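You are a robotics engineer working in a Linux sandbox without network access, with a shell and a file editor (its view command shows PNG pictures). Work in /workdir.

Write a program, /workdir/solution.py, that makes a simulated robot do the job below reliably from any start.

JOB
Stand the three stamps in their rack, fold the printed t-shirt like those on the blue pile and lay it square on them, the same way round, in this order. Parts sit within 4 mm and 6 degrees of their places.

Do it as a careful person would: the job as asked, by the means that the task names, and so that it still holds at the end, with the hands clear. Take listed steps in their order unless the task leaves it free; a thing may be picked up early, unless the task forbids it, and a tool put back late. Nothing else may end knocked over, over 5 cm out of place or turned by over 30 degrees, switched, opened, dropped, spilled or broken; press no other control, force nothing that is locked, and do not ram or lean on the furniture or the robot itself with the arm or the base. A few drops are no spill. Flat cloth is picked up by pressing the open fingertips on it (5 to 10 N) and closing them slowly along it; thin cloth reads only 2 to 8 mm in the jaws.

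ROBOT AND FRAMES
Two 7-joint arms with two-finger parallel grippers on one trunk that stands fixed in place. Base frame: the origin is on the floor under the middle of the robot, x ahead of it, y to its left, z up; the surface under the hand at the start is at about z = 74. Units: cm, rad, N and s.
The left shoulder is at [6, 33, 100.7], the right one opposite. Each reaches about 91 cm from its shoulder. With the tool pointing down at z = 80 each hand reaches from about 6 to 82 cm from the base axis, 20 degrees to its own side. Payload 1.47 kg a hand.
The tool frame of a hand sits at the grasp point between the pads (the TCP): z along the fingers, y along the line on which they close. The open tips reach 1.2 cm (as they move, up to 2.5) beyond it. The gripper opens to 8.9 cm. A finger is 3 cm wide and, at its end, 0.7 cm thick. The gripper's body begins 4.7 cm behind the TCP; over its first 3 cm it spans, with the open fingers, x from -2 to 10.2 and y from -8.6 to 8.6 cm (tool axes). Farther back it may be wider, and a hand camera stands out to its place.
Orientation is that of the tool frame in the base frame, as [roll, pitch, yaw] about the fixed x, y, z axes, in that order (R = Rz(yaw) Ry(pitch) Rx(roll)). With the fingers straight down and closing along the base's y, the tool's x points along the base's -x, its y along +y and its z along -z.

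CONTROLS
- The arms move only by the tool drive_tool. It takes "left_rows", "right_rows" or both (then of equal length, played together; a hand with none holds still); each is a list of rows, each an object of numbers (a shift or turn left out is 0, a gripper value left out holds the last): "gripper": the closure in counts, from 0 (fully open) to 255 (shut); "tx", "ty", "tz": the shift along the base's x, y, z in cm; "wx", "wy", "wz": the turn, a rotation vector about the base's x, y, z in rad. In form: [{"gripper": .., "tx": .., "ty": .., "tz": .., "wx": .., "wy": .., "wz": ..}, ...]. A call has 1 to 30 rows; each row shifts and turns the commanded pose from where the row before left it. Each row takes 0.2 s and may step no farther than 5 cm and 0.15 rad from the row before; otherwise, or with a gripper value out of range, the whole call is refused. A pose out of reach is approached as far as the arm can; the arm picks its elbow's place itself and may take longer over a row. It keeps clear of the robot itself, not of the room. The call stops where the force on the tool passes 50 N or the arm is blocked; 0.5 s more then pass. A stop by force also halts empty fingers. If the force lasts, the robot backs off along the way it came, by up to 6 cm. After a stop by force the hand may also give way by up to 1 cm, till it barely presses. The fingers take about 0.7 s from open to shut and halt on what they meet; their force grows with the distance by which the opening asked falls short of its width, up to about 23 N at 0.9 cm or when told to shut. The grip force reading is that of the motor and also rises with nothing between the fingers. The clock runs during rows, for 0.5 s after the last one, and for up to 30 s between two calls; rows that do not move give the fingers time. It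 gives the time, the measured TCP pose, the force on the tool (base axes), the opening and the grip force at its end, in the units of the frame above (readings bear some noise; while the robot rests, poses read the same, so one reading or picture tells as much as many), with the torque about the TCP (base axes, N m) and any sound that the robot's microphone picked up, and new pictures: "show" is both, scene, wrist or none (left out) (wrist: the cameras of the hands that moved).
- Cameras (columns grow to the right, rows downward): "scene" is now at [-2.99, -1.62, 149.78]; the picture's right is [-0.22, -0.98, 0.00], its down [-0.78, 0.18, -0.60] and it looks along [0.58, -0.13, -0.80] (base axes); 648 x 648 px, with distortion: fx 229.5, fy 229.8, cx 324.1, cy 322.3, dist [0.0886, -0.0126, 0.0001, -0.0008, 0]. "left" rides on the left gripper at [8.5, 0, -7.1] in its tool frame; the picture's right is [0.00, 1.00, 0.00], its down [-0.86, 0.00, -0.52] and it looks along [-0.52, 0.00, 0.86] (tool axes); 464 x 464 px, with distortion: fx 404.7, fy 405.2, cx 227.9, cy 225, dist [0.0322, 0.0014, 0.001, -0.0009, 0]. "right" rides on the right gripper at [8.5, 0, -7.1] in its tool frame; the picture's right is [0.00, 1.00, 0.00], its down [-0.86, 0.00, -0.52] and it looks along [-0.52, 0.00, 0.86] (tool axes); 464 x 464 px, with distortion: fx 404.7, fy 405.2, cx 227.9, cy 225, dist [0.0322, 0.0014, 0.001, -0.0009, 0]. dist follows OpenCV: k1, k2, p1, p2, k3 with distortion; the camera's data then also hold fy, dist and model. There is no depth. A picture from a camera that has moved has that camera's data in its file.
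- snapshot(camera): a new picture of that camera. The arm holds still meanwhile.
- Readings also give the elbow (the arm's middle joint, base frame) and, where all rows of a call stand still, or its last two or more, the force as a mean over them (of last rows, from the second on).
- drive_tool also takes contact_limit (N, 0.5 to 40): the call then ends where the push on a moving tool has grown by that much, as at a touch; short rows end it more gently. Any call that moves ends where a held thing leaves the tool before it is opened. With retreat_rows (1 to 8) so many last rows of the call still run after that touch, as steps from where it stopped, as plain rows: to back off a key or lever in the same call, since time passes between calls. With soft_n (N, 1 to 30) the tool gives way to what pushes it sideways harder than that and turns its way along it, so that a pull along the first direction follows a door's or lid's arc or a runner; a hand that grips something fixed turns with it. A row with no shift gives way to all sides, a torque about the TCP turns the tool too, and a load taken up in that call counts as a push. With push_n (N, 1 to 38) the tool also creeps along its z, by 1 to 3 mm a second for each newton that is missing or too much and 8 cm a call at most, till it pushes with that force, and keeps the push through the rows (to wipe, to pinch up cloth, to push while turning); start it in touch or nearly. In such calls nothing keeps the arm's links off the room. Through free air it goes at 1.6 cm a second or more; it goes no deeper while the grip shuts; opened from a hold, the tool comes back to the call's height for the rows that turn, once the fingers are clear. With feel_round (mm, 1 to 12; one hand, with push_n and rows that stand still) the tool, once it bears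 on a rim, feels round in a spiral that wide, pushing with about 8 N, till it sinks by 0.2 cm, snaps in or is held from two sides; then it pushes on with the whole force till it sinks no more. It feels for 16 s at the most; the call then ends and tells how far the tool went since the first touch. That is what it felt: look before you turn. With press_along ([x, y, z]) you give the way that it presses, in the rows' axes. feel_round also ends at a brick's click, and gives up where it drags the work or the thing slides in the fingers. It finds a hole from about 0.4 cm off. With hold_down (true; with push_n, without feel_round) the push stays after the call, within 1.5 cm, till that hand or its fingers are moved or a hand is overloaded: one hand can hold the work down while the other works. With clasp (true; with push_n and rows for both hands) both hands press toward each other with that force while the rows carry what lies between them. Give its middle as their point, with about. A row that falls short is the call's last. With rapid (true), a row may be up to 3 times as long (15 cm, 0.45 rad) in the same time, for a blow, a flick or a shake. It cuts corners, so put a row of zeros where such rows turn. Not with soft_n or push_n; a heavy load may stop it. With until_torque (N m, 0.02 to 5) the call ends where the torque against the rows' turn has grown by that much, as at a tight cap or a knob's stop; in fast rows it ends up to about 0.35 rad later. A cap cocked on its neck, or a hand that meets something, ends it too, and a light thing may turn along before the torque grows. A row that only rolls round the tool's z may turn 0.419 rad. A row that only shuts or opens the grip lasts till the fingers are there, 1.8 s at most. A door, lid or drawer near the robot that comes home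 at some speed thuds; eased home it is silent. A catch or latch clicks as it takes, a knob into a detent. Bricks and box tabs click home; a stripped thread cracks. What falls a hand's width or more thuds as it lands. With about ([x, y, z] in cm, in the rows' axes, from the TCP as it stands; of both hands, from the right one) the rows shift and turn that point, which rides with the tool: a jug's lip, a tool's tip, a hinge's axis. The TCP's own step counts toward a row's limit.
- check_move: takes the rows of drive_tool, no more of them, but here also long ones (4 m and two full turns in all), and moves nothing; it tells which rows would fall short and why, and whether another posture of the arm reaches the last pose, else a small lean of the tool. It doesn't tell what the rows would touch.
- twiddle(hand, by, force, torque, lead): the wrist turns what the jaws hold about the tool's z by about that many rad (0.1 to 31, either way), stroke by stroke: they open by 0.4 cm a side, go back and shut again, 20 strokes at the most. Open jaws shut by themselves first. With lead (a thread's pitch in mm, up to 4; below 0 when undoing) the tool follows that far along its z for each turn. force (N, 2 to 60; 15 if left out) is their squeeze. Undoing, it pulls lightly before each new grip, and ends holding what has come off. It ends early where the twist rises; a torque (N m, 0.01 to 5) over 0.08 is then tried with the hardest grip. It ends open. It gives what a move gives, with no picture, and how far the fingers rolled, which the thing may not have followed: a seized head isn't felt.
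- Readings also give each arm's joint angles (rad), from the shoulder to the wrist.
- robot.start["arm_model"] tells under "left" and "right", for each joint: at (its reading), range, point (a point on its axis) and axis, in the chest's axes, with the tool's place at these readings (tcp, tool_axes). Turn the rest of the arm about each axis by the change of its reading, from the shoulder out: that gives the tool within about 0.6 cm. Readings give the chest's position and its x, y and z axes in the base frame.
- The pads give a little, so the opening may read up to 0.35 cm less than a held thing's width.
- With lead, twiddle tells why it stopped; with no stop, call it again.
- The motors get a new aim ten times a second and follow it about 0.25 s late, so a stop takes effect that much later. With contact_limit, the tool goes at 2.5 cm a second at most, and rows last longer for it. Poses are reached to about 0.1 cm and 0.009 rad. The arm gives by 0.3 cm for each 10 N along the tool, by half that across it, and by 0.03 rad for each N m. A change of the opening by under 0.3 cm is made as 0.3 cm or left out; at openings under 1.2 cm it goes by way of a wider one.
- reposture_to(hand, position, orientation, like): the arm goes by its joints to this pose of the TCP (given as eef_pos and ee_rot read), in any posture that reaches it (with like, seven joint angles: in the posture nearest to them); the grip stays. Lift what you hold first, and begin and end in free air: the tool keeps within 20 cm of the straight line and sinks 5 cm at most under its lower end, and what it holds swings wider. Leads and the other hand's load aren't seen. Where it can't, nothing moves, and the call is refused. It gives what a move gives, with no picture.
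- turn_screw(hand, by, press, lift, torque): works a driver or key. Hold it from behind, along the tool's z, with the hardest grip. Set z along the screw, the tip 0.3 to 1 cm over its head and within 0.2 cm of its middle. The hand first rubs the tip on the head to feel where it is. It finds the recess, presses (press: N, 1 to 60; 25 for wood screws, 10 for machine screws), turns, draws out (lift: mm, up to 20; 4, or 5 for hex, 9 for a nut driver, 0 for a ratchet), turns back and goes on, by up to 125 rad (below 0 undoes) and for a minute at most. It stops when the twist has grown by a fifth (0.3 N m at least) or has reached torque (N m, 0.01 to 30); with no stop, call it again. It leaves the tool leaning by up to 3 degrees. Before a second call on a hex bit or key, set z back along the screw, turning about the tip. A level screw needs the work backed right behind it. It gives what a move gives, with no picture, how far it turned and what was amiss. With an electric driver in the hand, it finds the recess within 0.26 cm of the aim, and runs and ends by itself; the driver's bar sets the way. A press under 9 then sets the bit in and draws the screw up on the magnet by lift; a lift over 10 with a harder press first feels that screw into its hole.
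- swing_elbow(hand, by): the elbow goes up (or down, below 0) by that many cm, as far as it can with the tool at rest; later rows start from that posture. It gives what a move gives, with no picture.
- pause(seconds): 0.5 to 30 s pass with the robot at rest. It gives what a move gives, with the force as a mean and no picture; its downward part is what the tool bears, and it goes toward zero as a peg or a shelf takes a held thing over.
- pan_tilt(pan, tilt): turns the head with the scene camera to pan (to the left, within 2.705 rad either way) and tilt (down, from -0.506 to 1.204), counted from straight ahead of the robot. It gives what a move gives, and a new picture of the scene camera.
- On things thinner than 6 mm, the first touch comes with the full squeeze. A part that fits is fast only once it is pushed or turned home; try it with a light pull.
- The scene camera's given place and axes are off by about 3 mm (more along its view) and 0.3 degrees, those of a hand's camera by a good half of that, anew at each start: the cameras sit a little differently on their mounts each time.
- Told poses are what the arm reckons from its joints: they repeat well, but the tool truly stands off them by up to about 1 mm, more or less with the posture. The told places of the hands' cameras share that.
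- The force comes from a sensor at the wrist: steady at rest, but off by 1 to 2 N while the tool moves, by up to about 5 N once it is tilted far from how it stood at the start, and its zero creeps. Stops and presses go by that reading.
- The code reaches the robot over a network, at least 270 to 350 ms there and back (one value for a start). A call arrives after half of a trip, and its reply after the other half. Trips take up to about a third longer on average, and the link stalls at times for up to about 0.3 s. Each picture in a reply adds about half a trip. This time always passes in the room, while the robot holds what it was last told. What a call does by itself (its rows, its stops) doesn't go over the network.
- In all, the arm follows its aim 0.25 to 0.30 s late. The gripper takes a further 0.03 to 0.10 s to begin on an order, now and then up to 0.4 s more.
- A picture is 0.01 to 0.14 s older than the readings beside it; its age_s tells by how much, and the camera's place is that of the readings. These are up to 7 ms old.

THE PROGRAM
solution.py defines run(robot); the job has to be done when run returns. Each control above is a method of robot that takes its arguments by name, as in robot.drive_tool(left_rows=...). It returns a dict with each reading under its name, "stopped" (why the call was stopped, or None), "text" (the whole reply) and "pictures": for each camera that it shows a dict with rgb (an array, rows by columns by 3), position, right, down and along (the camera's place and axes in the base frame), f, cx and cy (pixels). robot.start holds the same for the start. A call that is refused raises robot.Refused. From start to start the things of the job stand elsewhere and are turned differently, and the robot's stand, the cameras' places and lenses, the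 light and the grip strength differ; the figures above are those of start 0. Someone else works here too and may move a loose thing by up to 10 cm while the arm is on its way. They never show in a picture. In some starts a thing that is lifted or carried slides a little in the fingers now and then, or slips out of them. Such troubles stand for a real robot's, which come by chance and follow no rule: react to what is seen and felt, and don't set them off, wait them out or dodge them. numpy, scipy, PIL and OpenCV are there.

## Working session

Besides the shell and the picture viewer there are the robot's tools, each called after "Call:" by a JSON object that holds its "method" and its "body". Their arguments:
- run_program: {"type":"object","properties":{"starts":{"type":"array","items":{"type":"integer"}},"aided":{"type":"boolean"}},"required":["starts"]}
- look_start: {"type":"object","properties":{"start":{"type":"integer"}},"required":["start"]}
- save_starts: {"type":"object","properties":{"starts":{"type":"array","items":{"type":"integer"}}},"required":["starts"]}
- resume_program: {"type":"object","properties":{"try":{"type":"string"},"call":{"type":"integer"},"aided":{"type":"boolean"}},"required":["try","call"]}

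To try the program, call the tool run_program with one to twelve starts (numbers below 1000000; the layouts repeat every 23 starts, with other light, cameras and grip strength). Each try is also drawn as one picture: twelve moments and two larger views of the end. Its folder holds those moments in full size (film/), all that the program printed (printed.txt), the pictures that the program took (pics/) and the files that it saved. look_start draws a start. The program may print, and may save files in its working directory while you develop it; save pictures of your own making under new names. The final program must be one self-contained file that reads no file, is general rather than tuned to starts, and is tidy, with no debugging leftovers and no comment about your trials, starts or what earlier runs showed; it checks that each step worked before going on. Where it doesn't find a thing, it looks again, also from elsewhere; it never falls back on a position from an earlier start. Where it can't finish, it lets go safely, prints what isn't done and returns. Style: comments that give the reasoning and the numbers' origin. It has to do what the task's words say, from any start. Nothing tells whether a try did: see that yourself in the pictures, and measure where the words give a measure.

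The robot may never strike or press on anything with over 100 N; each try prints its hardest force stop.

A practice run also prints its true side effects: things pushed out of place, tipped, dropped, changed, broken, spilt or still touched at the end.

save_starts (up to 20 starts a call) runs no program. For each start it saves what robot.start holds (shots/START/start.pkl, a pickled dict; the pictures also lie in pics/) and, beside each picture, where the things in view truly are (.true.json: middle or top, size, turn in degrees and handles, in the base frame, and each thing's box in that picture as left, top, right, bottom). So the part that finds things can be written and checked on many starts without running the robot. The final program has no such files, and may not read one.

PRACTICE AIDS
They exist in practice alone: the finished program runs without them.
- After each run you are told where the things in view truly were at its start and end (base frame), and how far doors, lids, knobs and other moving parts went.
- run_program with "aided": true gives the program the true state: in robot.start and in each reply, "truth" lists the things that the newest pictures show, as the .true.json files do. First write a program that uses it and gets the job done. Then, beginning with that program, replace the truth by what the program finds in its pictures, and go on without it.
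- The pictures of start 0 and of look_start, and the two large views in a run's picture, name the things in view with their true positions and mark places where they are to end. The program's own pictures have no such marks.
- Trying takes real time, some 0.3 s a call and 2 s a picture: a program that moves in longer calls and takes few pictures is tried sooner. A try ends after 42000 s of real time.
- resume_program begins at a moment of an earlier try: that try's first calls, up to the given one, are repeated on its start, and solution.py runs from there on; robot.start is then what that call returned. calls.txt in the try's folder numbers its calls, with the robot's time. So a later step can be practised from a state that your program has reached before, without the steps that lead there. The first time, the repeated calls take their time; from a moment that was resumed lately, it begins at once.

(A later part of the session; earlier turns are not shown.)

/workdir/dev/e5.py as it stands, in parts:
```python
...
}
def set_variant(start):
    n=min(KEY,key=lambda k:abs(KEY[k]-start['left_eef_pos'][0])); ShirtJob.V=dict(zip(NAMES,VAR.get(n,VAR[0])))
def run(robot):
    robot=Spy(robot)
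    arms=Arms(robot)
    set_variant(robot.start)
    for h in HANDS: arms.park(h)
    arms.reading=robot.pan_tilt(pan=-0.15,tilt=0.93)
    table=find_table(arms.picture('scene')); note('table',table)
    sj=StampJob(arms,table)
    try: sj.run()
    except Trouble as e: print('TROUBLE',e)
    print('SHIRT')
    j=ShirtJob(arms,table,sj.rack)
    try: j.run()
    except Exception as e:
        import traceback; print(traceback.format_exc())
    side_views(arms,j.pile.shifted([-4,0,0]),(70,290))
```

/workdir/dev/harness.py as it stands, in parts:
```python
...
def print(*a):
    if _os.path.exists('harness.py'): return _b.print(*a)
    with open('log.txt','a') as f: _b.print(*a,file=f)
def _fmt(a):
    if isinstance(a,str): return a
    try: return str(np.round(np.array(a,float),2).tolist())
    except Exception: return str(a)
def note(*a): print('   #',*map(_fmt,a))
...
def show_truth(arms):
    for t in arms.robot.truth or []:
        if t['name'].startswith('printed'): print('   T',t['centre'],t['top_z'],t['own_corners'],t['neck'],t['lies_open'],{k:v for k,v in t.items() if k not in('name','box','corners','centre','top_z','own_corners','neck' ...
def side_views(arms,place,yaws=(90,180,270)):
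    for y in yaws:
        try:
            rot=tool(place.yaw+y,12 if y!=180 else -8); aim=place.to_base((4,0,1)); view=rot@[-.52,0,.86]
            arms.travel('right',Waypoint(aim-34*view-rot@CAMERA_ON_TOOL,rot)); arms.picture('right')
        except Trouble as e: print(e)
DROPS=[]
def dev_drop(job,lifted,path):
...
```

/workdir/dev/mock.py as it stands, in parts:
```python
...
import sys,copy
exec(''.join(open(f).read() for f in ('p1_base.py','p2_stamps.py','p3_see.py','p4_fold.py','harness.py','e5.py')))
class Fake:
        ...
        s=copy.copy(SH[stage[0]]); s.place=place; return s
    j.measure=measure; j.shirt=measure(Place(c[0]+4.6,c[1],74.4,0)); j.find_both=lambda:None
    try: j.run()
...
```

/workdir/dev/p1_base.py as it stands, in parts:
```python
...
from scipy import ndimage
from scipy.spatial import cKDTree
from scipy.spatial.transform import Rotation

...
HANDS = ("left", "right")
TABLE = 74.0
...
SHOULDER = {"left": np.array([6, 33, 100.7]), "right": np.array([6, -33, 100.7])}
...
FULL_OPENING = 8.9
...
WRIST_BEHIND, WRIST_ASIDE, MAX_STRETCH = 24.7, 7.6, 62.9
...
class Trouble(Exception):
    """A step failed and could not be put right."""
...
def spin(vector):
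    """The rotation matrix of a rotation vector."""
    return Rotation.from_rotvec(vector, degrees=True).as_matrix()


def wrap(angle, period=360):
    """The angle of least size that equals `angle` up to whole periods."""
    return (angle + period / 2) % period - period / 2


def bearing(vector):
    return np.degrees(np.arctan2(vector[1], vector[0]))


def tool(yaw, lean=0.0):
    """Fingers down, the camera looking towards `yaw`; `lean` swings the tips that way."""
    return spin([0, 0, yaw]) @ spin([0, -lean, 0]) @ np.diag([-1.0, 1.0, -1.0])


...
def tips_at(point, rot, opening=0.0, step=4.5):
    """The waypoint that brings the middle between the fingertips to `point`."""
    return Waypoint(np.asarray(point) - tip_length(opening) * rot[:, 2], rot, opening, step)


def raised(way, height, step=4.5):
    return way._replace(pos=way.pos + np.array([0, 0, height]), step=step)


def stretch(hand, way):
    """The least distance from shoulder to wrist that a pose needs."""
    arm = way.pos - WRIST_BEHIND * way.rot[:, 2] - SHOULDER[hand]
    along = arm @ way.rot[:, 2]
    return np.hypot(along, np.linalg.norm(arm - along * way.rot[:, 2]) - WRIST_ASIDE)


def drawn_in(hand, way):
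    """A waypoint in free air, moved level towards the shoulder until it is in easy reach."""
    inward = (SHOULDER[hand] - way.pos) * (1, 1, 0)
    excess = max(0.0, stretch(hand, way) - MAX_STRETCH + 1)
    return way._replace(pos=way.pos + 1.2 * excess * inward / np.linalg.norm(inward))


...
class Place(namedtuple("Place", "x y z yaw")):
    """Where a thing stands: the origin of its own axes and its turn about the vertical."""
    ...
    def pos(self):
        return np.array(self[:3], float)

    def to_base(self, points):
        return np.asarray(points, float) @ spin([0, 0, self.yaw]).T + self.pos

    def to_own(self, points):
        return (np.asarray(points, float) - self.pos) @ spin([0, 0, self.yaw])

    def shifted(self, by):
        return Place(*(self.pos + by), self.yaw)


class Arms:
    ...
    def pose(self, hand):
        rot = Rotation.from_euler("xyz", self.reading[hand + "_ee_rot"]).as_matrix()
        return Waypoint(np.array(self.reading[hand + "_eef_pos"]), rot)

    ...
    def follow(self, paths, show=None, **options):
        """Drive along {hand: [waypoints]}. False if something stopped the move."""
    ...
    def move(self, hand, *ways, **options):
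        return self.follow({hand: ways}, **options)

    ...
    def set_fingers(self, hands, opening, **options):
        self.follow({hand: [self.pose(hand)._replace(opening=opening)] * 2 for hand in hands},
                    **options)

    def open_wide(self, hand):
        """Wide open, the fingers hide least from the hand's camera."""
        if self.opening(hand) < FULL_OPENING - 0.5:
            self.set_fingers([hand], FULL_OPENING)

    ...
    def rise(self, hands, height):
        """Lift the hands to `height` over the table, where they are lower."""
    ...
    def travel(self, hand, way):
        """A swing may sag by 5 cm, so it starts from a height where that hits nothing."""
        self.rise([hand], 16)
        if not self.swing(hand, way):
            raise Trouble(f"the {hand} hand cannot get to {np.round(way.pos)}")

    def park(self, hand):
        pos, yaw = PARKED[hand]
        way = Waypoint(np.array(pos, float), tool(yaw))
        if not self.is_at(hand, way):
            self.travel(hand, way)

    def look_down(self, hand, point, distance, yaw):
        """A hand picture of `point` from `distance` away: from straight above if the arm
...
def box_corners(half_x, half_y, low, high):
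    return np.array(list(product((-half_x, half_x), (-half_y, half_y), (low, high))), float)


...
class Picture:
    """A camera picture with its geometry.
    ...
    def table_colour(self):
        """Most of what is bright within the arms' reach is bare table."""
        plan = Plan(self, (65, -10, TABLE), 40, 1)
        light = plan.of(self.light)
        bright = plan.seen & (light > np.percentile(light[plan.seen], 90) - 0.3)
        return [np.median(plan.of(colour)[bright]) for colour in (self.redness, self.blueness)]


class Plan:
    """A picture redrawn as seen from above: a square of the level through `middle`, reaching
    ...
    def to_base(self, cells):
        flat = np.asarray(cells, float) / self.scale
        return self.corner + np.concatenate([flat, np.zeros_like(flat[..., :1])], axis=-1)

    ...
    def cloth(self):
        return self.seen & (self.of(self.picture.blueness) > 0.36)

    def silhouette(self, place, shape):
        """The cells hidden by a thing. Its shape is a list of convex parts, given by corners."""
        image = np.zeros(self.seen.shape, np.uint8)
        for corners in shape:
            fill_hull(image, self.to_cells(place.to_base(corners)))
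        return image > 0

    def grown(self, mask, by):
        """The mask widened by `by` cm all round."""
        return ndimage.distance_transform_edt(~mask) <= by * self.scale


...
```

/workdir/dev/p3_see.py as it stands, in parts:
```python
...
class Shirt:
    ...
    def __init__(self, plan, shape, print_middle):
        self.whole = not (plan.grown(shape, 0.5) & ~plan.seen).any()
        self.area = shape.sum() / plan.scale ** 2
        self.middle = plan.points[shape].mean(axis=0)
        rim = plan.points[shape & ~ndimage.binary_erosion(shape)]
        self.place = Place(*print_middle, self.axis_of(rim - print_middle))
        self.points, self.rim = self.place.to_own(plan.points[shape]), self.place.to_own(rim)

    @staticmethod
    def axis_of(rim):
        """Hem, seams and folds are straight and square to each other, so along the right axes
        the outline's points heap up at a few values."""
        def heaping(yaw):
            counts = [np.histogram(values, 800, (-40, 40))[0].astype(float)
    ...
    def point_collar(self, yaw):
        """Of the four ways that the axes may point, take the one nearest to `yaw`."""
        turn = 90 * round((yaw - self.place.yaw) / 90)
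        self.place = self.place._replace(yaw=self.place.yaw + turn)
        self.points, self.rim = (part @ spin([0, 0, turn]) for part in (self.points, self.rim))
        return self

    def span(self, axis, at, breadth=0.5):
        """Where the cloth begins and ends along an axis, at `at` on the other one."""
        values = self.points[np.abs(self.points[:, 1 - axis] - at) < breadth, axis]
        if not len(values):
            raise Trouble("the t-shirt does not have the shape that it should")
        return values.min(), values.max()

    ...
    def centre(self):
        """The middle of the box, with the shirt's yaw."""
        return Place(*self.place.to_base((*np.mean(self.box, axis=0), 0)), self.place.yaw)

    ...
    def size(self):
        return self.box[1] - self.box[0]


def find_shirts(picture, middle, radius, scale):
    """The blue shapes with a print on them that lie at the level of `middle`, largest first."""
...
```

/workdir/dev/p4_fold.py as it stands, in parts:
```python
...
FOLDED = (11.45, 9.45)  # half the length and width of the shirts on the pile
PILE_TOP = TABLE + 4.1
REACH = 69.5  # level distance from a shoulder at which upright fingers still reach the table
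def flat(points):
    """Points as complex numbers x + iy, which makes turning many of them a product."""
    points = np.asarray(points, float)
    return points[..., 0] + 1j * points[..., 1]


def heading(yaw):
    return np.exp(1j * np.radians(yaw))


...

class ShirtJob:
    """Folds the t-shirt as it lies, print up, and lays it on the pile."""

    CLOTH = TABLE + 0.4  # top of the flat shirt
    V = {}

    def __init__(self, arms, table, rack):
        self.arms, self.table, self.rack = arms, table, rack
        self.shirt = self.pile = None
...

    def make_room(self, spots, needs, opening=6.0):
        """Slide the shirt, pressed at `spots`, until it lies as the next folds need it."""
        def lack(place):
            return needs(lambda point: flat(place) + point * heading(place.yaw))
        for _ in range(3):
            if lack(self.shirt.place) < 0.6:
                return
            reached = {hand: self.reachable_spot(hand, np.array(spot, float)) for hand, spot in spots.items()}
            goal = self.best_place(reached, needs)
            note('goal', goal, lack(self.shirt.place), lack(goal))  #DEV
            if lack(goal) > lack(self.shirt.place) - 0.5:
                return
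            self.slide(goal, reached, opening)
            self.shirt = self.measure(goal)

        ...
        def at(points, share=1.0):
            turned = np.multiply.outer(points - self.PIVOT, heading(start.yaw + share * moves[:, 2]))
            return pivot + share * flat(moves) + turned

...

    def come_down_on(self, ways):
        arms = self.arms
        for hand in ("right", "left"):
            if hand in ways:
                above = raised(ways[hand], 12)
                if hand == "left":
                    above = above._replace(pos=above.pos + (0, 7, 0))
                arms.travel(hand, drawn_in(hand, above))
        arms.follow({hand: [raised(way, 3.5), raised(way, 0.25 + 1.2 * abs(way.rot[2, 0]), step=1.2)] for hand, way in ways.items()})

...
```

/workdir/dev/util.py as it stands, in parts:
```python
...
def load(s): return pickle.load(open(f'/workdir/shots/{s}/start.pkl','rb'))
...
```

View /workdir/dev/a.png

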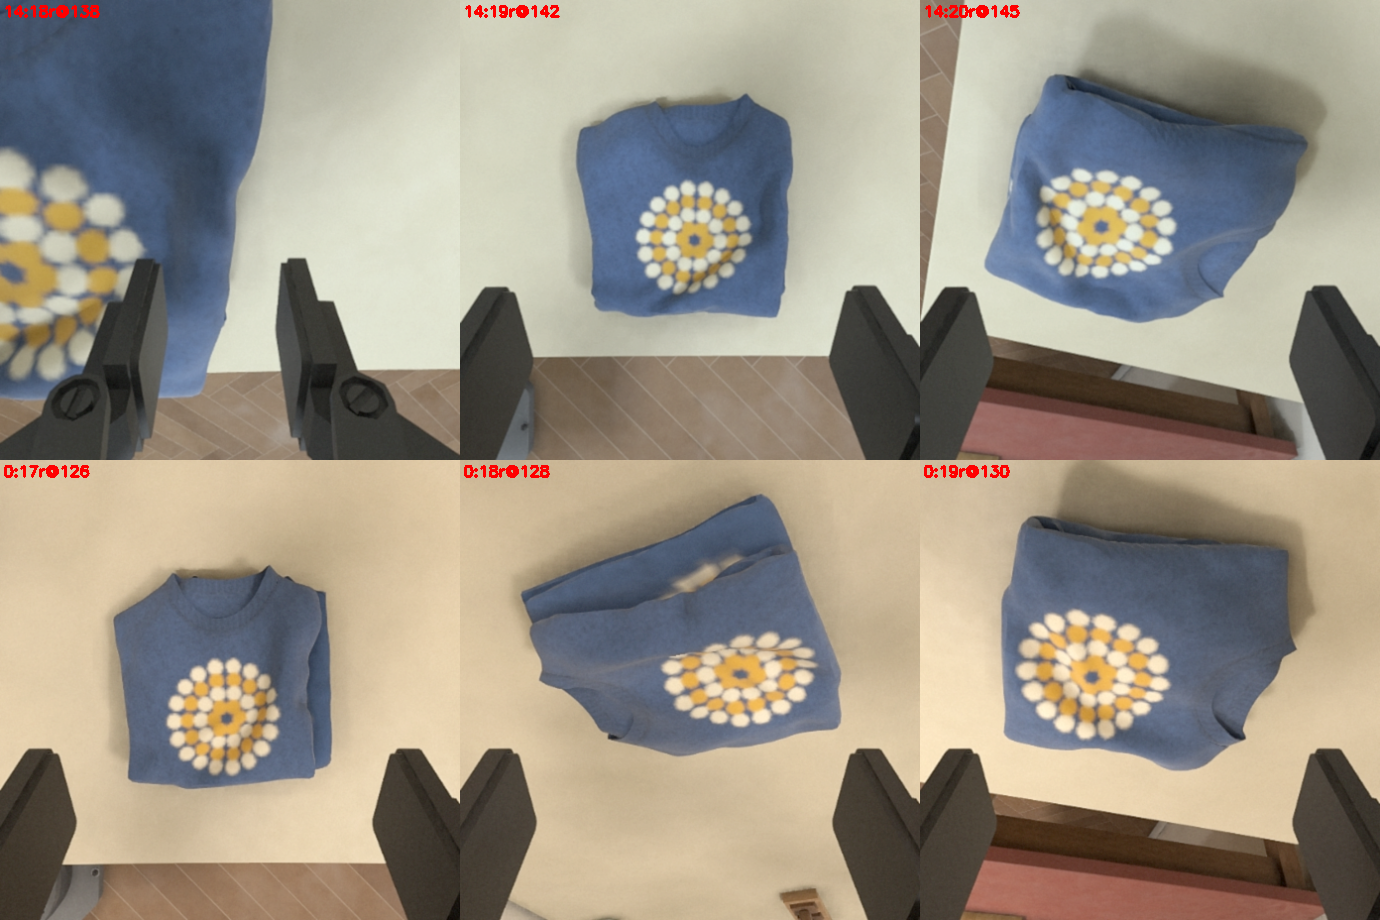

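```bash
cd /workdir/dev; cat > own.py <<'E'
# true hem corners / sleeve tips / neck in the shirt's measured axes, at each measure from the strip on
import re,sys,glob,numpy as np
for R in sorted(glob.glob(f'/workdir/runs/{sys.argv[1]}_start*'),key=lambda r:int(r.split('start')[1])):
    t=open(R+'/log.txt').read().split('SHIRT')[-1]; out=[]
    M=re.findall(r'# shirt (\[.*?\]) \S+ (\[\[.*?\]\]).*\n   T (\[.*?\]) (\S+) (\[\[.*?\]\]) (\[.*?\])',t)
    for p,box,c,top,oc,neck in M:
        p,box,oc=eval(p),np.array(eval(box)),np.array(eval(oc))
        if np.ptp(box[:,1])>30: continue
        z=((oc[:,0]-p[0])+1j*(oc[:,1]-p[1]))/np.exp(1j*np.radians(p[3]))
        out.append((np.ptp(box[:,0])>30,'%.1fx%.1f t%s '%(*np.ptp(box,axis=0),top)+' '.join('%.0f,%.0f'%(a.real,a.imag) for a in z)))
    strips=[o for s,o in out if s]; pk=[o for s,o in out if not s]
    print(R.split('start')[1].ljust(3),' | '.join(o.ljust(42) for o in strips[-1:]+pk[:1]+pk[1:][-1:]))
E
python own.py 012
```

```text
0   43.8x19.7 t76.4 -28,5 -27,-5 7,2 6,-2      | 21.5x18.0 t74.8 -15,55 -14,22 21,14 19,65  | 22.5x22.1 t82.1 13,10 11,-6 8,2 7,2       
1   44.0x19.9 t76.6 -27,5 -27,-5 7,0 7,-3      | 21.5x18.2 t74.8 -19,53 -17,20 19,13 15,64  | 21.4x22.0 t82.3 6,8 4,-3 6,2 6,-2         
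8   44.0x19.2 t76.9 -28,4 -27,-5 7,0 6,-2      | 21.6x18.2 t74.8 -12,51 -11,18 24,10 23,61  | 21.7x19.2 t83.4 14,6 12,-4 8,1 9,-2       
10  44.3x20.1 t76.1 -28,4 -27,-4 7,3 7,-4      | 21.6x18.2 t74.8 -5,55 -7,22 27,11 30,61    | 23.2x22.4 t77.5 11,5 10,-6 8,-2 9,-1      
11  43.2x20.2 t76.5 -27,7 -27,-4 7,0 7,-1      | 21.3x17.9 t74.8 -22,54 -20,20 15,15 11,65  | 23.2x27.6 t78.4 7,12 10,-10 10,-8 8,-1    
14  43.5x20.5 t76.4 -27,5 -25,-4 6,-2 7,-2     | 21.3x18.2 t74.8 -4,55 -6,22 28,11 32,61    | 23.0x22.2 t81.9 9,8 9,-6 6,-1 9,5         
15  43.8x22.0 t76.4 -27,10 -27,-4 6,3 7,-3     | 21.4x18.1 t74.8 8,58 -1,25 30,8 43,57      | 23.7x22.5 t78.1 10,10 11,-6 7,1 7,1       
16  43.4x19.8 t76.6 -28,5 -28,-4 7,1 6,-2      | 21.5x18.3 t74.8 8,59 -1,27 30,9 43,58      | 21.8x19.7 t83.0 4,11 -2,-1 6,4 6,-2       
17  44.1x19.1 t76.7 -28,5 -27,-5 6,-1 6,-1     | 21.6x18.2 t74.8 1,55 -6,22 27,7 36,57      | 21.8x22.6 t82.9 10,10 9,-3 7,1 8,3        
20  43.5x25.0 t77.0 -23,15 -27,-4 7,-1 7,-1    | 21.6x18.1 t74.8 -34,47 -25,15 10,15 -2,64  | 22.9x21.5 t82.9 11,3 10,-0 15,-1 15,4     
21  43.5x20.3 t76.7 -28,6 -28,-5 6,2 6,-2      | 21.5x18.1 t74.8 -5,54 -8,21 26,10 30,60    | 23.3x27.4 t82.6 10,11 10,-4 7,3 6,20      
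22  43.7x20.2 t76.4 -28,5 -27,-5 7,-0 6,-2     | 21.5x18.3 t74.8 -19,55 -19,22 15,13 15,64  | 20.5x27.0 t83.8 9,6 3,-3 6,4 3,19         
```

```bash
cd /workdir/dev; sed -i 's/if np.ptp(box\[:,1\])>30: continue/if np.ptp(box[:,1])>30 or abs(p[2]-78.1)<.05: continue/' own.py; python own.py 012 | cut -d'|' -f2; sed -n 4,15p e5.py | cut -c1-42
```

```text
 23.5x22.7 t77.8 12,11 11,-5 8,1 7,2        
 24.0x20.2 t78.8 2,5 3,-4 6,1 6,-3          
 23.0x20.6 t78.2 4,5 5,-5 7,1 8,-1          
 23.2x22.4 t77.5 11,5 10,-6 8,-2 9,-1      
 23.2x27.6 t78.4 7,12 10,-10 10,-8 8,-1    
 24.1x22.9 t78.0 9,6 9,-6 7,-1 10,2         
 23.7x22.5 t78.1 10,10 11,-6 7,1 7,1       
 23.7x19.9 t78.1 -3,3 -2,-4 7,1 6,-2        
 23.6x21.5 t77.4 11,5 10,-8 8,-3 8,-1       
 23.3x23.4 t77.7 9,12 11,-6 7,0 8,0         
 23.0x20.6 t78.0 9,6 10,-4 7,0 7,-2         
 23.2x20.4 t77.7 2,5 2,-4 7,1 6,-2          
 0:(0,3.5,.45,3,-1,14,   23,4,3,4,30,   's
 1:(0,3.5,.8,3,-1,14,    12,8,3,4,30,   's
 8:(0,3.5,.6,2,-2,14,    15,10,3,4,0,   'c
 10:(0,4.5,.6,2,-1,15,   23,4,4,5,45,   's
 14:(5,3.5,.45,3,0,14,   23,0,3,4,0,    's
 11:(0,3.5,.6,3,-1,13,   23,0,4,3.5,30, 's
 17:(6,3.5,.45,3,-1,14,  18,10,3,4,30,  's
 15:(0,4.0,.6,4,-1.5,15, 23,4,2.5,6,45, 'c
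 16:(0,3.0,.45,3,-1,14,  9,10,3,4,30,   's
 21:(3,3.5,1.1,3,-1,14,  15,8,4,6,45,   's
 20:(0,4.0,.6,3,-.5,14,  23,0,4,8,30,   'c
 22:(4,3.5,.45,3,-1,14,  12,10,4,5,0,   's
```

```bash
cd /workdir/dev; cp p4_fold.py p4_v012.py; python - <<'E'
old=open('p4_fold.py').read()
head=old[:old.index('class ShirtJob')]
body='''class Mishap(Exception):
    """A step on the cloth was broken off. The next round looks at what came of it."""


class ShirtJob:
    """Folds the t-shirt as it lies, print up, and lays it on the pile."""

    CLOTH = TABLE + 0.4  # top of the flat shirt
    V = {}  #DEV

    def __init__(self, arms, table, rack):
        self.arms, self.table, self.rack = arms, table, rack
        self.shirt = self.pile = None

    def run(self):
        """Each round takes the step that the shirt's measured shape calls for."""
        self.find_both()
        for _ in range(8):
            try:
                if self.shirt.box[0][1] < -16:
                    self.fold_side(-1)
                elif self.shirt.box[1][1] > 16:
                    self.fold_side(1)
                elif self.shirt.size[0] > 33:
                    self.fold_in_half()
                else:
                    self.lay_on_pile()
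                    return
            except Mishap as mishap:
                print("Looking again, as", mishap)
                self.arms.set_fingers(HANDS, 4.0)
                self.arms.rise(HANDS, 16)
                self.find_both()
        raise Trouble("the t-shirt could not be folded")

    # Looking

    def find_both(self):
        for hand in HANDS:
            self.arms.park(hand)
        shirts = find_shirts(self.arms.picture("scene"), (62, -30, self.CLOTH), 75, 2)
        pile, shirt = sorted(shirts[:2], key=lambda shirt: shirt.middle[1])
        self.pile = pile.place._replace(z=PILE_TOP)
        self.measure_pile()
        self.shirt = self.measure(shirt.place, shirt.size[0] < 33)

    def measure_pile(self):
        self.pile = self.measure(self.pile, True).centre
        note('pile', self.pile)  #DEV

    def measure(self, place, folded=False):
        self.arms.park("left")
        self.arms.open_wide("right")
        aim = place.to_base((2 if folded else -1.5, 0, 0))
        picture = self.arms.look_down("right", aim, *((42, 180) if folded else (56, -90)))
        shirts = find_shirts(picture, aim, 42, 6)
        shirt = min(shirts, key=lambda shirt: np.linalg.norm(shirt.place.pos - place.pos))
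        note('shirt', shirt.place, shirt.area, shirt.box, shirt.whole, [shirt.span(1, x) for x in ((-25, -15, -6, 4, 12) if shirt.size[0] > 42 else (-2, 4, 10))])  #DEV
        show_truth(self.arms)  #DEV
        return shirt

    def check_unmoved(self):
        """Someone may have moved shirt or pile since they were measured. The arms hide some of
        the blue from the head, but only such a move brings blue to where there was none."""
        plan = Plan(self.arms.picture("scene"), (62, -30, self.CLOTH), 70, 2)
        known = plan.silhouette(self.pile, [box_corners(*FOLDED, TABLE - PILE_TOP, 0)])
        known |= plan.silhouette(self.shirt.place, [self.shirt.rim])
        strange = plan.cloth() & plan.grown(known, 12) & ~plan.grown(known, 1.5)
        note('strange', strange.sum() / plan.scale ** 2)  #DEV
        if strange.sum() > 25 * plan.scale ** 2 and 0:
            raise Mishap("something was moved")

    # Sliding

    def side_fold_needs(self, at):
        """By how much the hands fall short of the side folds' pinches. `at` takes a point in
        the shirt's axes to the base frame."""
        left, right = (flat(SHOULDER[hand]) for hand in HANDS)
        lacks = [self.table.front + 2 - at(-27 - 12.5j).real]
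        for line in (-12j, 7j):
            hem, shoulder = at(-25 + line), at(11 + line)
            aside = ((hem - right) / (shoulder - right)).imag * abs(shoulder - right)
            lacks += [abs(hem - left) - REACH, abs(shoulder - right) - REACH + 1, 18 - aside]
        return np.maximum(lacks, 0).sum(axis=0)

    def half_fold_needs(self, at):
        along, end = at(1) - at(0), -7 + self.V['back'] - self.V['flat'] - 16
        lacks = [abs(at(-7 + 6.5j) - flat(SHOULDER["left"])) - REACH + 2]
        for hand, side in zip(HANDS, (1, -1)):
            lacks += [self.table.front + 0.5 - at(-27.7 + 9.5j * side).real]
            for x in (end, -7 + self.V['back']):
                outward = at(x + 6.5j * side) - flat(SHOULDER[hand])
                lacks += [0.2 * (side * np.angle(along / outward, deg=True) - 62)]
        return np.maximum(lacks, 0).sum(axis=0)

'''
mid=old[old.index('    def make_room'):old.index('    def come_down_on')]
tail='''    # Holding cloth

    def come_down_on(self, ways):
        arms = self.arms
        for hand in ("right", "left"):
            if hand in ways:
                above = raised(ways[hand], 12)
                if hand == "left":
                    above = above._replace(pos=above.pos + (0, 7, 0))
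                arms.travel(hand, drawn_in(hand, above))
        arms.follow({hand: [raised(way, 3.5), raised(way, 0.25 + 1.2 * abs(way.rot[2, 0]), step=1.2)]
                     for hand, way in ways.items()}, show="scene")
        self.check_unmoved()

    def pinch(self, ways):
        arms = self.arms
        self.come_down_on(ways)
        opening = max(way.opening for way in ways.values())
        widths = [opening] * 2 + list(np.linspace(opening, 1.3, int(opening / 0.7))) + [0, 0]
        arms.follow({hand: [arms.pose(hand)._replace(opening=width) for width in widths] for hand in ways},
                    push_n=7, press_along=[0, 0, -1])
        if min(arms.opening(hand) for hand in ways) < 0.15:
            raise Mishap("a pinch caught no cloth")

    def carry(self, *corners):
        hands = list(corners[0])
        arrived = self.arms.follow({hand: [corner[hand] for corner in corners] for hand in hands}, show="both" if len(hands) == 1 else "scene")
        show_truth(self.arms)  #DEV
        if not arrived or min(self.arms.opening(hand) for hand in hands) < 0.15:
            raise Mishap("the cloth slipped from the fingers")

    # The steps

    @staticmethod
    def leaned_to_reach(hand, points, yaw):
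        """The hand's orientation, leaned along its fingers' breadth as little as the points need."""
        for lean in (0, -6, 6, -12, 12, -18, 18, -24, 24):
            if all(stretch(hand, tips_at(point, tool(yaw, lean))) < MAX_STRETCH for point in points):
                note('lean', hand, lean)  #DEV
                return tool(yaw, lean)
        raise Trouble("the t-shirt is out of reach")

    def fold_side(self, side):
        if side < 0:
            self.make_room({"left": (-19, 12, 0), "right": (3, -12, 0)}, self.side_fold_needs)
        arms, shirt, V = self.arms, self.shirt, self.V
        line = -9.4 if side < 0 else 9.7
        end = 3 if side < 0 else V['end']
        top = V['top1'] if side < 0 else V['top2']
        hem, shoulder = shirt.span(0, line)
        spots = {"left": shirt.place.to_base((hem + 2.8, line, 0)),
                 "right": shirt.place.to_base((shoulder - 2.8, line - side * V['taper'], 0))}
        outward = spin([0, 0, shirt.place.yaw]) @ [0, side, 0]
        for spot in spots.values():
            spot[2] = self.CLOTH
        inward = -12 if side < 0 else -15.5
        rots = {hand: self.leaned_to_reach(hand, [spot + max(end + 1.5, 0) * outward, spot, spot + inward * outward + (0, 0, top)], shirt.place.yaw + 180)
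                for hand, spot in spots.items()}

        def ways(out, up, opening=0.0, step=2.4):
            return {hand: tips_at(spots[hand] + out * outward + (0, 0, up), rots[hand], opening, step) for hand in HANDS}
        self.pinch(ways(0, 0, V['pinch']))
        self.carry(ways(-0.5, 2, step=1), ways(-3, 7), ways(-8, top - 3), ways(inward + 1, top), ways(inward, top), ways(inward + 2, top - 1),
                   ways(end - 10, V['mid']), ways(end - 6.5, 4.3), ways(end - 3, 2.3, step=1.5), ways(end, 1.2, step=1.2))
        self.carry(ways(end, 1.2, 2.2), ways(end + 1.5, 2.0, 2.2, 1), ways(end + 1.5, 5, 2.2))
        arms.rise(HANDS, 16)
        self.shirt = self.measure(shirt.place._replace(z=TABLE + 1.0))

    def fold_in_half(self):
        print('STRIP')  #DEV
        self.make_room({"left": (-17, 0, 0), "right": (3, 0, 0)}, self.half_fold_needs, 8.5)
        stereo(self.arms, self.shirt.centre, 44)  #DEV
        print('HALF')  #DEV
        arms, shirt, V = self.arms, self.shirt, self.V
        fold = shirt.box[1][0] - 23.3
        edges = shirt.span(1, fold, 2)
        strip = Place(*shirt.place.to_base((fold, np.mean(edges), 0))[:2], TABLE + 0.7, shirt.place.yaw)
        half = np.ptp(edges) / 2 - V['hinset']

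        def ways(x, up, lean=0, opening=0.0, step=2.2, apart=0.0):
            for lean in range(int(lean), 65, 3):
                tilt = spin(spin([0, 0, strip.yaw]) @ [0, -lean, 0])
                both = {hand: tips_at(strip.to_base((x, side * (half + apart), up)), tilt @ tool(strip.yaw - 90 * side), opening, step)
                        for hand, side in zip(HANDS, (1, -1))}
                if all(stretch(hand, way) < MAX_STRETCH for hand, way in both.items()):
                    return both
            raise Trouble("the half fold is out of reach")
        self.pinch(ways(0, 0, opening=V['hpinch']))
        H, back, lean, low, apart = V['H'], V['back'], V['hlean'], V['hlow'], V['apart']
        end = back - V['flat'] - 16
        self.carry(ways(0, 2, step=1), ways(0.4 * back, 0.6 * H), ways(back, H))
        self.carry(ways(end + 16, H - 1), ways(end + 9, 10.5, lean / 2), ways(end + 3, 4.5, lean), ways(end, low, lean, step=1.2, apart=apart))
        self.carry(ways(end, low + 0.3, lean, 2.8, apart=apart), ways(end - 1.5, 2.8, lean, 2.8, 1, apart), ways(end - 1.5 - 3 * np.tan(np.radians(lean)), 6.5, lean, 2.8, apart=apart),
                   ways(end - 4, 15, 0, 2.8, 4.5, 6))
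        self.shirt = self.measure(Place(*strip.to_base((end + 8, 0, 1.3)), strip.yaw), True)
        stereo(self.arms, self.shirt.centre)  #DEV

    TRAIL = 17.0
    PINCH_X = -1.3

    def beside_pile(self):
        """Where the packet starts from: on the pile's left, and turned off its yaw only as far as
        it takes to keep it on the table."""
        for turn in range(0, -31, -3):
            yaw = self.pile.yaw + turn
            place = Place(*(self.pile.to_base((0, 21.5, 0)) + spin([0, 0, yaw]) @ [0, 4.5, 0])[:2], TABLE + 1.4, yaw)
            if place.to_base(box_corners(*FOLDED, 0, 0))[:, 0].min() > self.table.front - 2.5:
                break
        return place

    def press_slide(self, goal):
        arms, start = self.arms, self.shirt.centre._replace(z=goal.z)
        places = [Place(*((1 - share) * np.array(start) + share * np.array(goal))) for share in np.linspace(0, 1, 5)]
        path = [tips_at(place.to_base((-1, -3, 0)), tool(90 + place.yaw), FULL_OPENING, 1.9) for place in places]
        self.come_down_on({"right": path[0]})
        arms.move("right", *[raised(way, arms.pose("right").pos[2] - way.pos[2], way.step) for way in [path[0]] * 5 + path[1:]], push_n=3.5)
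        arms.rise(["right"], 16)
        self.shirt = self.measure(Place(*goal.to_base((-3, 0, 0.6)), goal.yaw), True)

    def lay_on_pile(self):
        print('PACKET')  #DEV
        arms, pile, V = self.arms, self.pile, self.V
        self.press_slide(self.beside_pile())
        shirt = self.shirt
        packet = shirt.centre._replace(z=TABLE + 1.2)
        note('beside', pile.to_own(packet.pos), packet.yaw - pile.yaw)  #DEV
        edge = shirt.span(1, np.mean(shirt.box, axis=0)[0] + self.PINCH_X, 1.5)[0] - np.mean(shirt.box, axis=0)[1]
        own = np.array([self.PINCH_X, edge + V['inset'], 0])
        # The packet follows the hand like a trailer, whose axle is led along a smooth curve.
        axles = [flat(place.to_base(own + (0, self.TRAIL, 0))) for place in (pile, packet)]
        distance = abs(axles[1] - axles[0])
        curve = CubicHermiteSpline([0, distance], axles, [heading(place.yaw + 90) for place in (pile, packet)])

        def ways(to_go, up, lean=0, opening=0.0, step=1.5):
            back = curve(to_go, 1) / abs(curve(to_go, 1))
            spot, yaw = curve(to_go) - self.TRAIL * back, np.angle(back, deg=True)
            options = []
            for more, other in product(range(-30, 31, 3), range(-30, 31, 3)):
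                tilt = spin(spin([0, 0, yaw]) @ [0, lean + more, 0])
                way = tips_at((spot.real, spot.imag, PILE_TOP + up), tilt @ tool(yaw + 90, other), opening, step)
                options.append((np.hypot(more, other) + 100 * max(0, stretch("right", way) - MAX_STRETCH), len(options), way))
            return {"right": min(options)[2]}
        down = packet.z - PILE_TOP
        self.pinch(ways(distance, down, opening=V['tpinch']))
        up, lean, short = V['up'], V['lean'], V['short']
        self.carry(ways(distance, down + 1.5, step=1), ways(distance - 1.5, 2, lean / 2), ways(20, min(up, 7), lean))
        self.carry(ways(12, up, lean))
        self.carry(ways(short + V['slope'] * (up - 1.8), up, lean))
        self.carry(ways(short, 1.8, V['lean2'], step=1))
        self.carry(ways(short, 1.8, V['lean2'], 3.5), ways(short - V['sweep'], V['sweepz'], V['lean2'], 3.5, 0.7), ways(short - V['sweep'] - 1, 7, V['lean2'], 3.5))
        self.shirt = self.measure(Place(*pile.to_base((-3, 0, 2)), pile.yaw), True)
        stereo(self.arms, self.shirt.centre)  #DEV
'''
open('p4_fold.py','w').write(head+body+mid+tail)
s=open('p1_base.py').read().replace("from scipy.spatial import cKDTree\n","from scipy.interpolate import CubicHermiteSpline\n"); open('p1_base.py','w').write(s)
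s=open('p3_see.py').read()
s=s.replace("""        self.points, self.rim = self.place.to_own(plan.points[shape]), self.place.to_own(rim)
""","""        self.points, self.rim = self.place.to_own(plan.points[shape]), self.place.to_own(rim)
        # The print lies in the collar's half of the whole length, but in the other one once folded.
        if self.size.max() < 33:
            self.point_collar(bearing(self.middle - print_middle))
        else:
            self.point_collar(bearing(print_middle - self.middle))
""").replace("self.place = self.place._replace(yaw=self.place.yaw + turn)","self.place = self.place._replace(yaw=wrap(self.place.yaw + turn))")
open('p3_see.py','w').write(s)
s=open('harness.py').read()
s=s.replace("DROPS=[]","""def stereo(arms,place,d=31):
    try:
        arms.look_down('right',place.pos,d,180); w=arms.pose('right'); print('STEREO',_fmt(place))
        for o in ((0,5,0),(0,-5,0),(-5,0,0)):
            v=w._replace(pos=w.pos+o); arms.move('right',v,v,v,show='wrist')
    except Trouble as e: print(e)
from scipy.spatial import cKDTree
DROPS=[]""")
open('harness.py','w').write(s)
s=open('e5.py').read()
s=s[:s.index('NAMES=')]+'''NAMES='pinch top1 top2 mid end taper | H back flat hinset hpinch hlean hlow apart | inset tpinch up lean lean2 short slope sweep sweepz'.replace('|','').split()
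VAR={
 0:(3.5,17,15.5,10,0,.7,     17,12,9,3,4,30,1.8,0,      1.2,5,7,0,0,.8,.3,1,2.8),
 1:(3.5,17,17,11,0,.7,       17,15,10,3,4,0,1.8,.5,     1.2,5,9,0,0,.8,.3,3,2.2),
 13:(4.5,16,16,10,0,1.2,     16,12,10,3,5,45,1.2,.5,    1.2,5,7,20,0,.8,.3,3,2.2),
 10:(4.5,17,15,10,1,.7,      18.5,12,6,3,4,45,1.2,0,    1.2,5,9,30,0,.8,.3,1,2.8),
 14:(3.5,18,16,11,1,1.2,     17,8,6,3,4,30,1.2,1,       1.2,5,11,0,0,.8,.4,1,2.8),
 11:(4.5,18,17,11,1,.7,      17,10,9,2.2,4,30,1.2,.5,   1.2,5,7,20,10,.8,.1,3,1.8),
 17:(3.5,17,16,9,2,.7,       16,14,12,2.2,5,0,1.2,0,    1.2,5,11,40,0,.8,.4,3,1.8),
 15:(4,16,15,10,0,0,         17,12,9,4,4,30,1.2,1,      2.2,5,9,15,0,.8,.3,1,2.8),
 16:(4,17,16,12,0,1.2,       15.5,12,10,3,6.5,30,1.2,.5, .3,4,9,15,0,.3,.3,1,2.8),
 19:(4,17,18,12,2,.7,        18,8,6,3,3,15,1.2,.5,      1.2,5,6,30,-25,.8,.3,1,2.8),
 20:(3,18,16,10,-.5,1.2,     17,15,12,3,3,50,1.0,0,     1.6,7,8,15,0,1.2,.3,3,2.2),
 7:(4,17,16,11,3,.7,         19.5,15,6,3,4,30,1.2,.5,   .8,3.5,8,40,20,.3,.2,3,2.2),
}
'''+s[s.index('def set_variant'):]
s=s.replace("    side_views(arms,j.pile.shifted([-4,0,0]),(70,290))","    side_views(arms,j.pile.shifted([-4,0,0]),(70,290))")
open('e5.py','w').write(s)
s=open('mock.py').read()
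s=s.replace("j.measure=measure;","j.measure=measure; j.check_unmoved=lambda:None;")
open('mock.py','w').write(s)
E
python mock.py 0 1 13 10 14 11 17 15 16 19 20 7 2>&1 | grep -v "lean .* 0.0\|goal\|STEREO\|STRIP\|HALF\|PACKET" | cut -c1-110
```

```text
start 0
   # move [-1.0, -4.0, -55.0] 0.03 [2.38, 0.0, 0.0, 0.0, 0.38, 0.0, 0.0, 0.0] [[-19.0, 12.0, 0.0], [3.0, -12.0
   # move [4.0, 14.0, 30.0] 0.0 [0.0, 0.0, 0.0, 0.0, 0.0, 0.0, 0.0, 0.0] [[-17.0, 0.0, 0.0], [3.0, 0.0, 0.0]]
   # beside [2.1, 26.1, -2.3] 0.0
start 1
   # move [1.0, 1.0, -45.0] 0.0 [0.0, 0.0, 0.0, 0.0, 0.0, 0.0, 0.0, 0.0] [[-19.0, 12.0, 0.0], [3.0, -12.0, 0.0
   # move [2.0, 0.0, 15.0] 0.0 [0.0, 0.0, 0.0, 0.0, 0.0, 0.0, 0.0, 0.0] [[-17.0, 0.0, 0.0], [3.0, 0.0, 0.0]]
   # beside [2.1, 26.1, -2.3] 0.0
start 13
   # move [-1.0, 6.0, -60.0] 0.0 [0.0, 0.0, 0.0, 0.0, 0.0, 0.0, 0.0, 0.0] [[-19.0, 12.0, 0.0], [3.0, -12.0, 0.
   # move [5.0, 15.0, 35.0] 0.0 [0.0, 0.0, 0.0, 0.0, 0.0, 0.0, 0.0, 0.0] [[-17.0, 0.0, 0.0], [3.0, 0.0, 0.0]]
   # beside [3.96, 24.65, -2.3] -27.0
start 10
   # move [-2.0, 5.0, -60.0] 0.0 [0.0, 0.0, 0.0, 0.0, 0.0, 0.0, 0.0, 0.0] [[-19.0, 12.0, 0.0], [3.0, -12.0, 0.
   # move [5.0, 0.0, 30.0] 0.0 [0.0, 0.0, 0.0, 0.0, 0.0, 0.0, 0.0, 0.0] [[-17.0, 0.0, 0.0], [3.0, 0.0, 0.0]]
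   # beside [2.1, 26.1, -2.3] 0.0
start 14
   # move [-7.0, 7.0, -60.0] 5.19 [0.0, 0.0, 0.0, 0.0, 0.0, 0.0, 0.0, 0.0] [[-21.0, 12.0, 0.0], [0.5, -12.0, 0
   # move [-1.0, 8.0, -15.0] 0.22 [0.0, 0.0, 0.0, 0.0, 0.0, 0.0, 0.0, 0.0] [[-20.5, 12.0, 0.0], [3.0, -12.0, 0
   # move [7.0, 8.0, 60.0] 2.68 [0.0, 0.0, 0.0, 0.0, 0.0, 0.0, 0.0, 0.0] [[-17.0, 0.0, 0.0], [3.0, 0.0, 0.0]]
   # move [0.0, -2.0, 10.0] 1.98 [0.0, 0.0, 0.0, 0.0, 0.0, 0.0, 0.0, 0.0] [[-17.0, 0.0, 0.0], [3.0, 0.0, 0.0]]
   # move [0.0, 0.0, 0.0] 1.98 [0.0, 0.0, 0.0, 0.0, 0.0, 0.0, 0.0, 0.0] [[-17.0, 0.0, 0.0], [3.0, 0.0, 0.0]]
   # beside [2.1, 26.1, -2.3] 0.0
start 11
   # move [-6.0, 8.0, -60.0] 6.69 [0.0, 0.0, 0.0, 0.0, 0.0, 0.0, 0.0, 0.0] [[-21.0, 12.0, 0.0], [0.5, -12.0, 0
   # move [-1.0, 9.0, -15.0] 0.63 [0.0, 0.0, 0.0, 0.0, 0.0, 0.0, 0.0, 0.0] [[-21.0, 12.0, 0.0], [3.0, -12.0, 0
   # move [6.0, 9.0, 50.0] 4.18 [0.0, 0.0, 0.0, 0.0, 0.0, 0.01, 0.0, 0.0] [[-17.0, 0.0, 0.0], [3.0, 0.0, 0.0]]
   # move [0.0, -2.0, 10.0] 3.93 [0.0, 0.0, 0.0, 0.0, 0.0, 0.0, 0.0, 0.0] [[-17.0, 0.0, 0.0], [2.5, 0.0, 0.0]]
   # beside [2.1, 26.1, -2.3] 0.0
start 17
   # move [-4.0, 2.0, -60.0] 2.75 [2.92, 0.0, 0.0, 0.0, 0.17, 0.0, 0.0, 0.0] [[-19.0, 12.0, 0.0], [3.0, -12.0,
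   # move [0.0, -2.0, -10.0] 0.01 [0.0, 0.0, 0.0, 0.0, 0.0, 0.0, 0.0, 0.0] [[-19.0, 12.0, 0.0], [3.0, -12.0, 0
   # move [7.0, 6.0, 45.0] 0.1 [0.0, 0.0, 0.0, 0.0, 0.0, 0.0, 0.0, 0.0] [[-17.0, 0.0, 0.0], [3.0, 0.0, 0.0]]
   # beside [2.1, 26.1, -2.3] 0.0
start 15
   # move [0.0, 3.0, -45.0] 0.08 [0.0, 0.0, 0.0, 0.0, 0.0, 0.0, 0.0, 0.0] [[-19.0, 12.0, 0.0], [3.0, -12.0, 0.
   # move [2.0, -1.0, 20.0] 0.0 [0.0, 0.0, 0.0, 0.0, 0.0, 0.0, 0.0, 0.0] [[-17.0, 0.0, 0.0], [3.0, 0.0, 0.0]]
   # beside [3.01, 25.56, -2.3] -12.0
start 16
   # move [-1.0, 2.0, -60.0] 0.0 [0.0, 0.0, 0.0, 0.0, 0.0, 0.0, 0.0, 0.0] [[-19.0, 12.0, 0.0], [3.0, -12.0, 0.
   # move [5.0, 9.0, 35.0] 0.0 [0.0, 0.0, 0.0, 0.0, 0.0, 0.0, 0.0, 0.0] [[-17.0, 0.0, 0.0], [3.0, 0.0, 0.0]]
   # beside [2.56, 25.86, -2.3] -6.0
start 19
   # move [-7.0, 4.0, -60.0] 5.71 [0.0, 0.0, 0.0, 0.0, 0.0, 0.0, 0.0, 0.0] [[-19.0, 12.0, 0.0], [1.0, -12.0, 0
   # move [-1.0, 13.0, -20.0] 0.0 [0.0, 0.0, 0.0, 0.0, 0.0, 0.0, 0.0, 0.0] [[-19.0, 12.0, 0.0], [3.0, -12.0, 0
   # move [7.0, 4.0, 55.0] 3.18 [0.0, 0.0, 0.0, 0.0, 0.0, 0.07, 0.0, 0.0] [[-17.0, 0.0, 0.0], [3.0, 0.0, 0.0]]
   # move [0.0, -3.0, 15.0] 2.62 [0.0, 0.0, 0.0, 0.0, 0.0, 0.0, 0.0, 0.0] [[-17.0, 0.0, 0.0], [2.5, 0.0, 0.0]]
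   # move [0.0, 0.0, 0.0] 2.62 [0.0, 0.0, 0.0, 0.0, 0.0, 0.0, 0.0, 0.0] [[-17.0, 0.0, 0.0], [2.5, 0.0, 0.0]]
   # beside [2.1, 26.1, -2.3] 0.0
start 20
   # move [-2.0, 6.0, -60.0] 0.47 [0.0, 0.0, 0.0, 0.0, 0.0, 0.0, 0.0, 0.0] [[-19.0, 12.0, 0.0], [3.0, -12.0, 0
   # move [6.0, 0.0, 35.0] 0.02 [0.0, 0.0, 0.0, 0.0, 0.0, 0.0, 0.0, 0.0] [[-17.0, 0.0, 0.0], [3.0, 0.0, 0.0]]
   # beside [2.1, 26.1, -2.3] 0.0
start 7
   # move [-1.0, 3.0, -55.0] 0.05 [0.0, 0.0, 0.0, 0.0, 0.0, 0.0, 0.0, 0.0] [[-19.0, 12.0, 0.0], [3.0, -12.0, 0
   # move [4.0, 17.0, 30.0] 0.0 [0.0, 0.0, 0.0, 0.0, 0.0, 0.0, 0.0, 0.0] [[-17.0, 0.0, 0.0], [3.0, 0.0, 0.0]]
   # beside [2.1, 26.1, -2.3] 0.0
```

```bash
cd /workdir/dev; sed -i 's/self.table.front + 0.5 - at(-27.7/self.table.front - 1.5 - at(-27.7/' p4_fold.py; python mock.py 11 14 19 2>&1 | grep  "move\|!!\|TROU" | cut -c1-110; python - <<'E'
from util import *
exec(''.join(open(f).read() for f in ('p1_base.py','p2_stamps.py','p3_see.py','p4_fold.py','harness.py')))
for n in range(23):
    d=load(n)['pictures']['scene']; P=Picture(d,Picture(d).table_colour())
    print(n,[(np.round(s.place).tolist(),round(s.area)) for s in find_shirts(P,(62,-30,74.4),75,2)])
    if n>3: break
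class A:
    def picture(s,c): return P
j=ShirtJob(A(),None,None); S=find_shirts(P,(62,-30,74.4),75,2); j.shirt=S[0]; j.pile=Place(59.2,-65.9,78.1,13); j.check_unmoved()
E
cat p1_base.py p2_stamps.py p3_see.py p4_fold.py harness.py e5.py > ../solution.py
```

```text
   # move [-6.0, 8.0, -60.0] 6.69 [0.0, 0.0, 0.0, 0.0, 0.0, 0.0, 0.0, 0.0] [[-21.0, 12.0, 0.0], [0.5, -12.0, 0
   # move [-1.0, 9.0, -15.0] 0.63 [0.0, 0.0, 0.0, 0.0, 0.0, 0.0, 0.0, 0.0] [[-21.0, 12.0, 0.0], [3.0, -12.0, 0
   # move [6.0, 9.0, 50.0] 2.18 [0.0, 0.0, 0.0, 0.0, 0.0, 0.01, 0.0, 0.0] [[-17.0, 0.0, 0.0], [3.0, 0.0, 0.0]]
   # move [0.0, -4.0, 25.0] 0.73 [0.0, 0.0, 0.0, 0.0, 0.0, 0.06, 0.0, 0.0] [[-17.0, 0.0, 0.0], [2.5, 0.0, 0.0]
   # move [-7.0, 7.0, -60.0] 5.19 [0.0, 0.0, 0.0, 0.0, 0.0, 0.0, 0.0, 0.0] [[-21.0, 12.0, 0.0], [0.5, -12.0, 0
   # move [-1.0, 8.0, -15.0] 0.22 [0.0, 0.0, 0.0, 0.0, 0.0, 0.0, 0.0, 0.0] [[-20.5, 12.0, 0.0], [3.0, -12.0, 0
   # move [7.0, 8.0, 60.0] 0.85 [0.0, 0.0, 0.0, 0.0, 0.0, 0.0, 0.0, 0.0] [[-17.0, 0.0, 0.0], [3.0, 0.0, 0.0]]
   # move [-7.0, 4.0, -60.0] 5.71 [0.0, 0.0, 0.0, 0.0, 0.0, 0.0, 0.0, 0.0] [[-19.0, 12.0, 0.0], [1.0, -12.0, 0
   # move [-1.0, 13.0, -20.0] 0.0 [0.0, 0.0, 0.0, 0.0, 0.0, 0.0, 0.0, 0.0] [[-19.0, 12.0, 0.0], [3.0, -12.0, 0
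   # move [7.0, 4.0, 55.0] 1.18 [0.0, 0.0, 0.0, 0.0, 0.0, 0.07, 0.0, 0.0] [[-17.0, 0.0, 0.0], [3.0, 0.0, 0.0]]
   # move [0.0, -4.0, 20.0] 0.29 [0.0, 0.0, 0.0, 0.0, 0.0, 0.0, 0.0, 0.0] [[-17.0, 0.0, 0.0], [2.5, 0.0, 0.0]]
0 [([65.0, -19.0, 74.0, 0.0], 1494), ([52.0, -61.0, 74.0, -2.0], 402)]
1 [([60.0, -15.0, 74.0, 0.0], 1554), ([49.0, -55.0, 74.0, -5.0], 408)]
2 [([73.0, -18.0, 74.0, 0.0], 1255), ([53.0, -49.0, 74.0, -6.0], 393)]
3 [([74.0, -15.0, 74.0, 0.0], 1276), ([61.0, -55.0, 74.0, -3.0], 403)]
4 [([75.0, -26.0, 74.0, -0.0], 1349), ([57.0, -70.0, 74.0, 13.0], 415)]
   # strange 0.75
```

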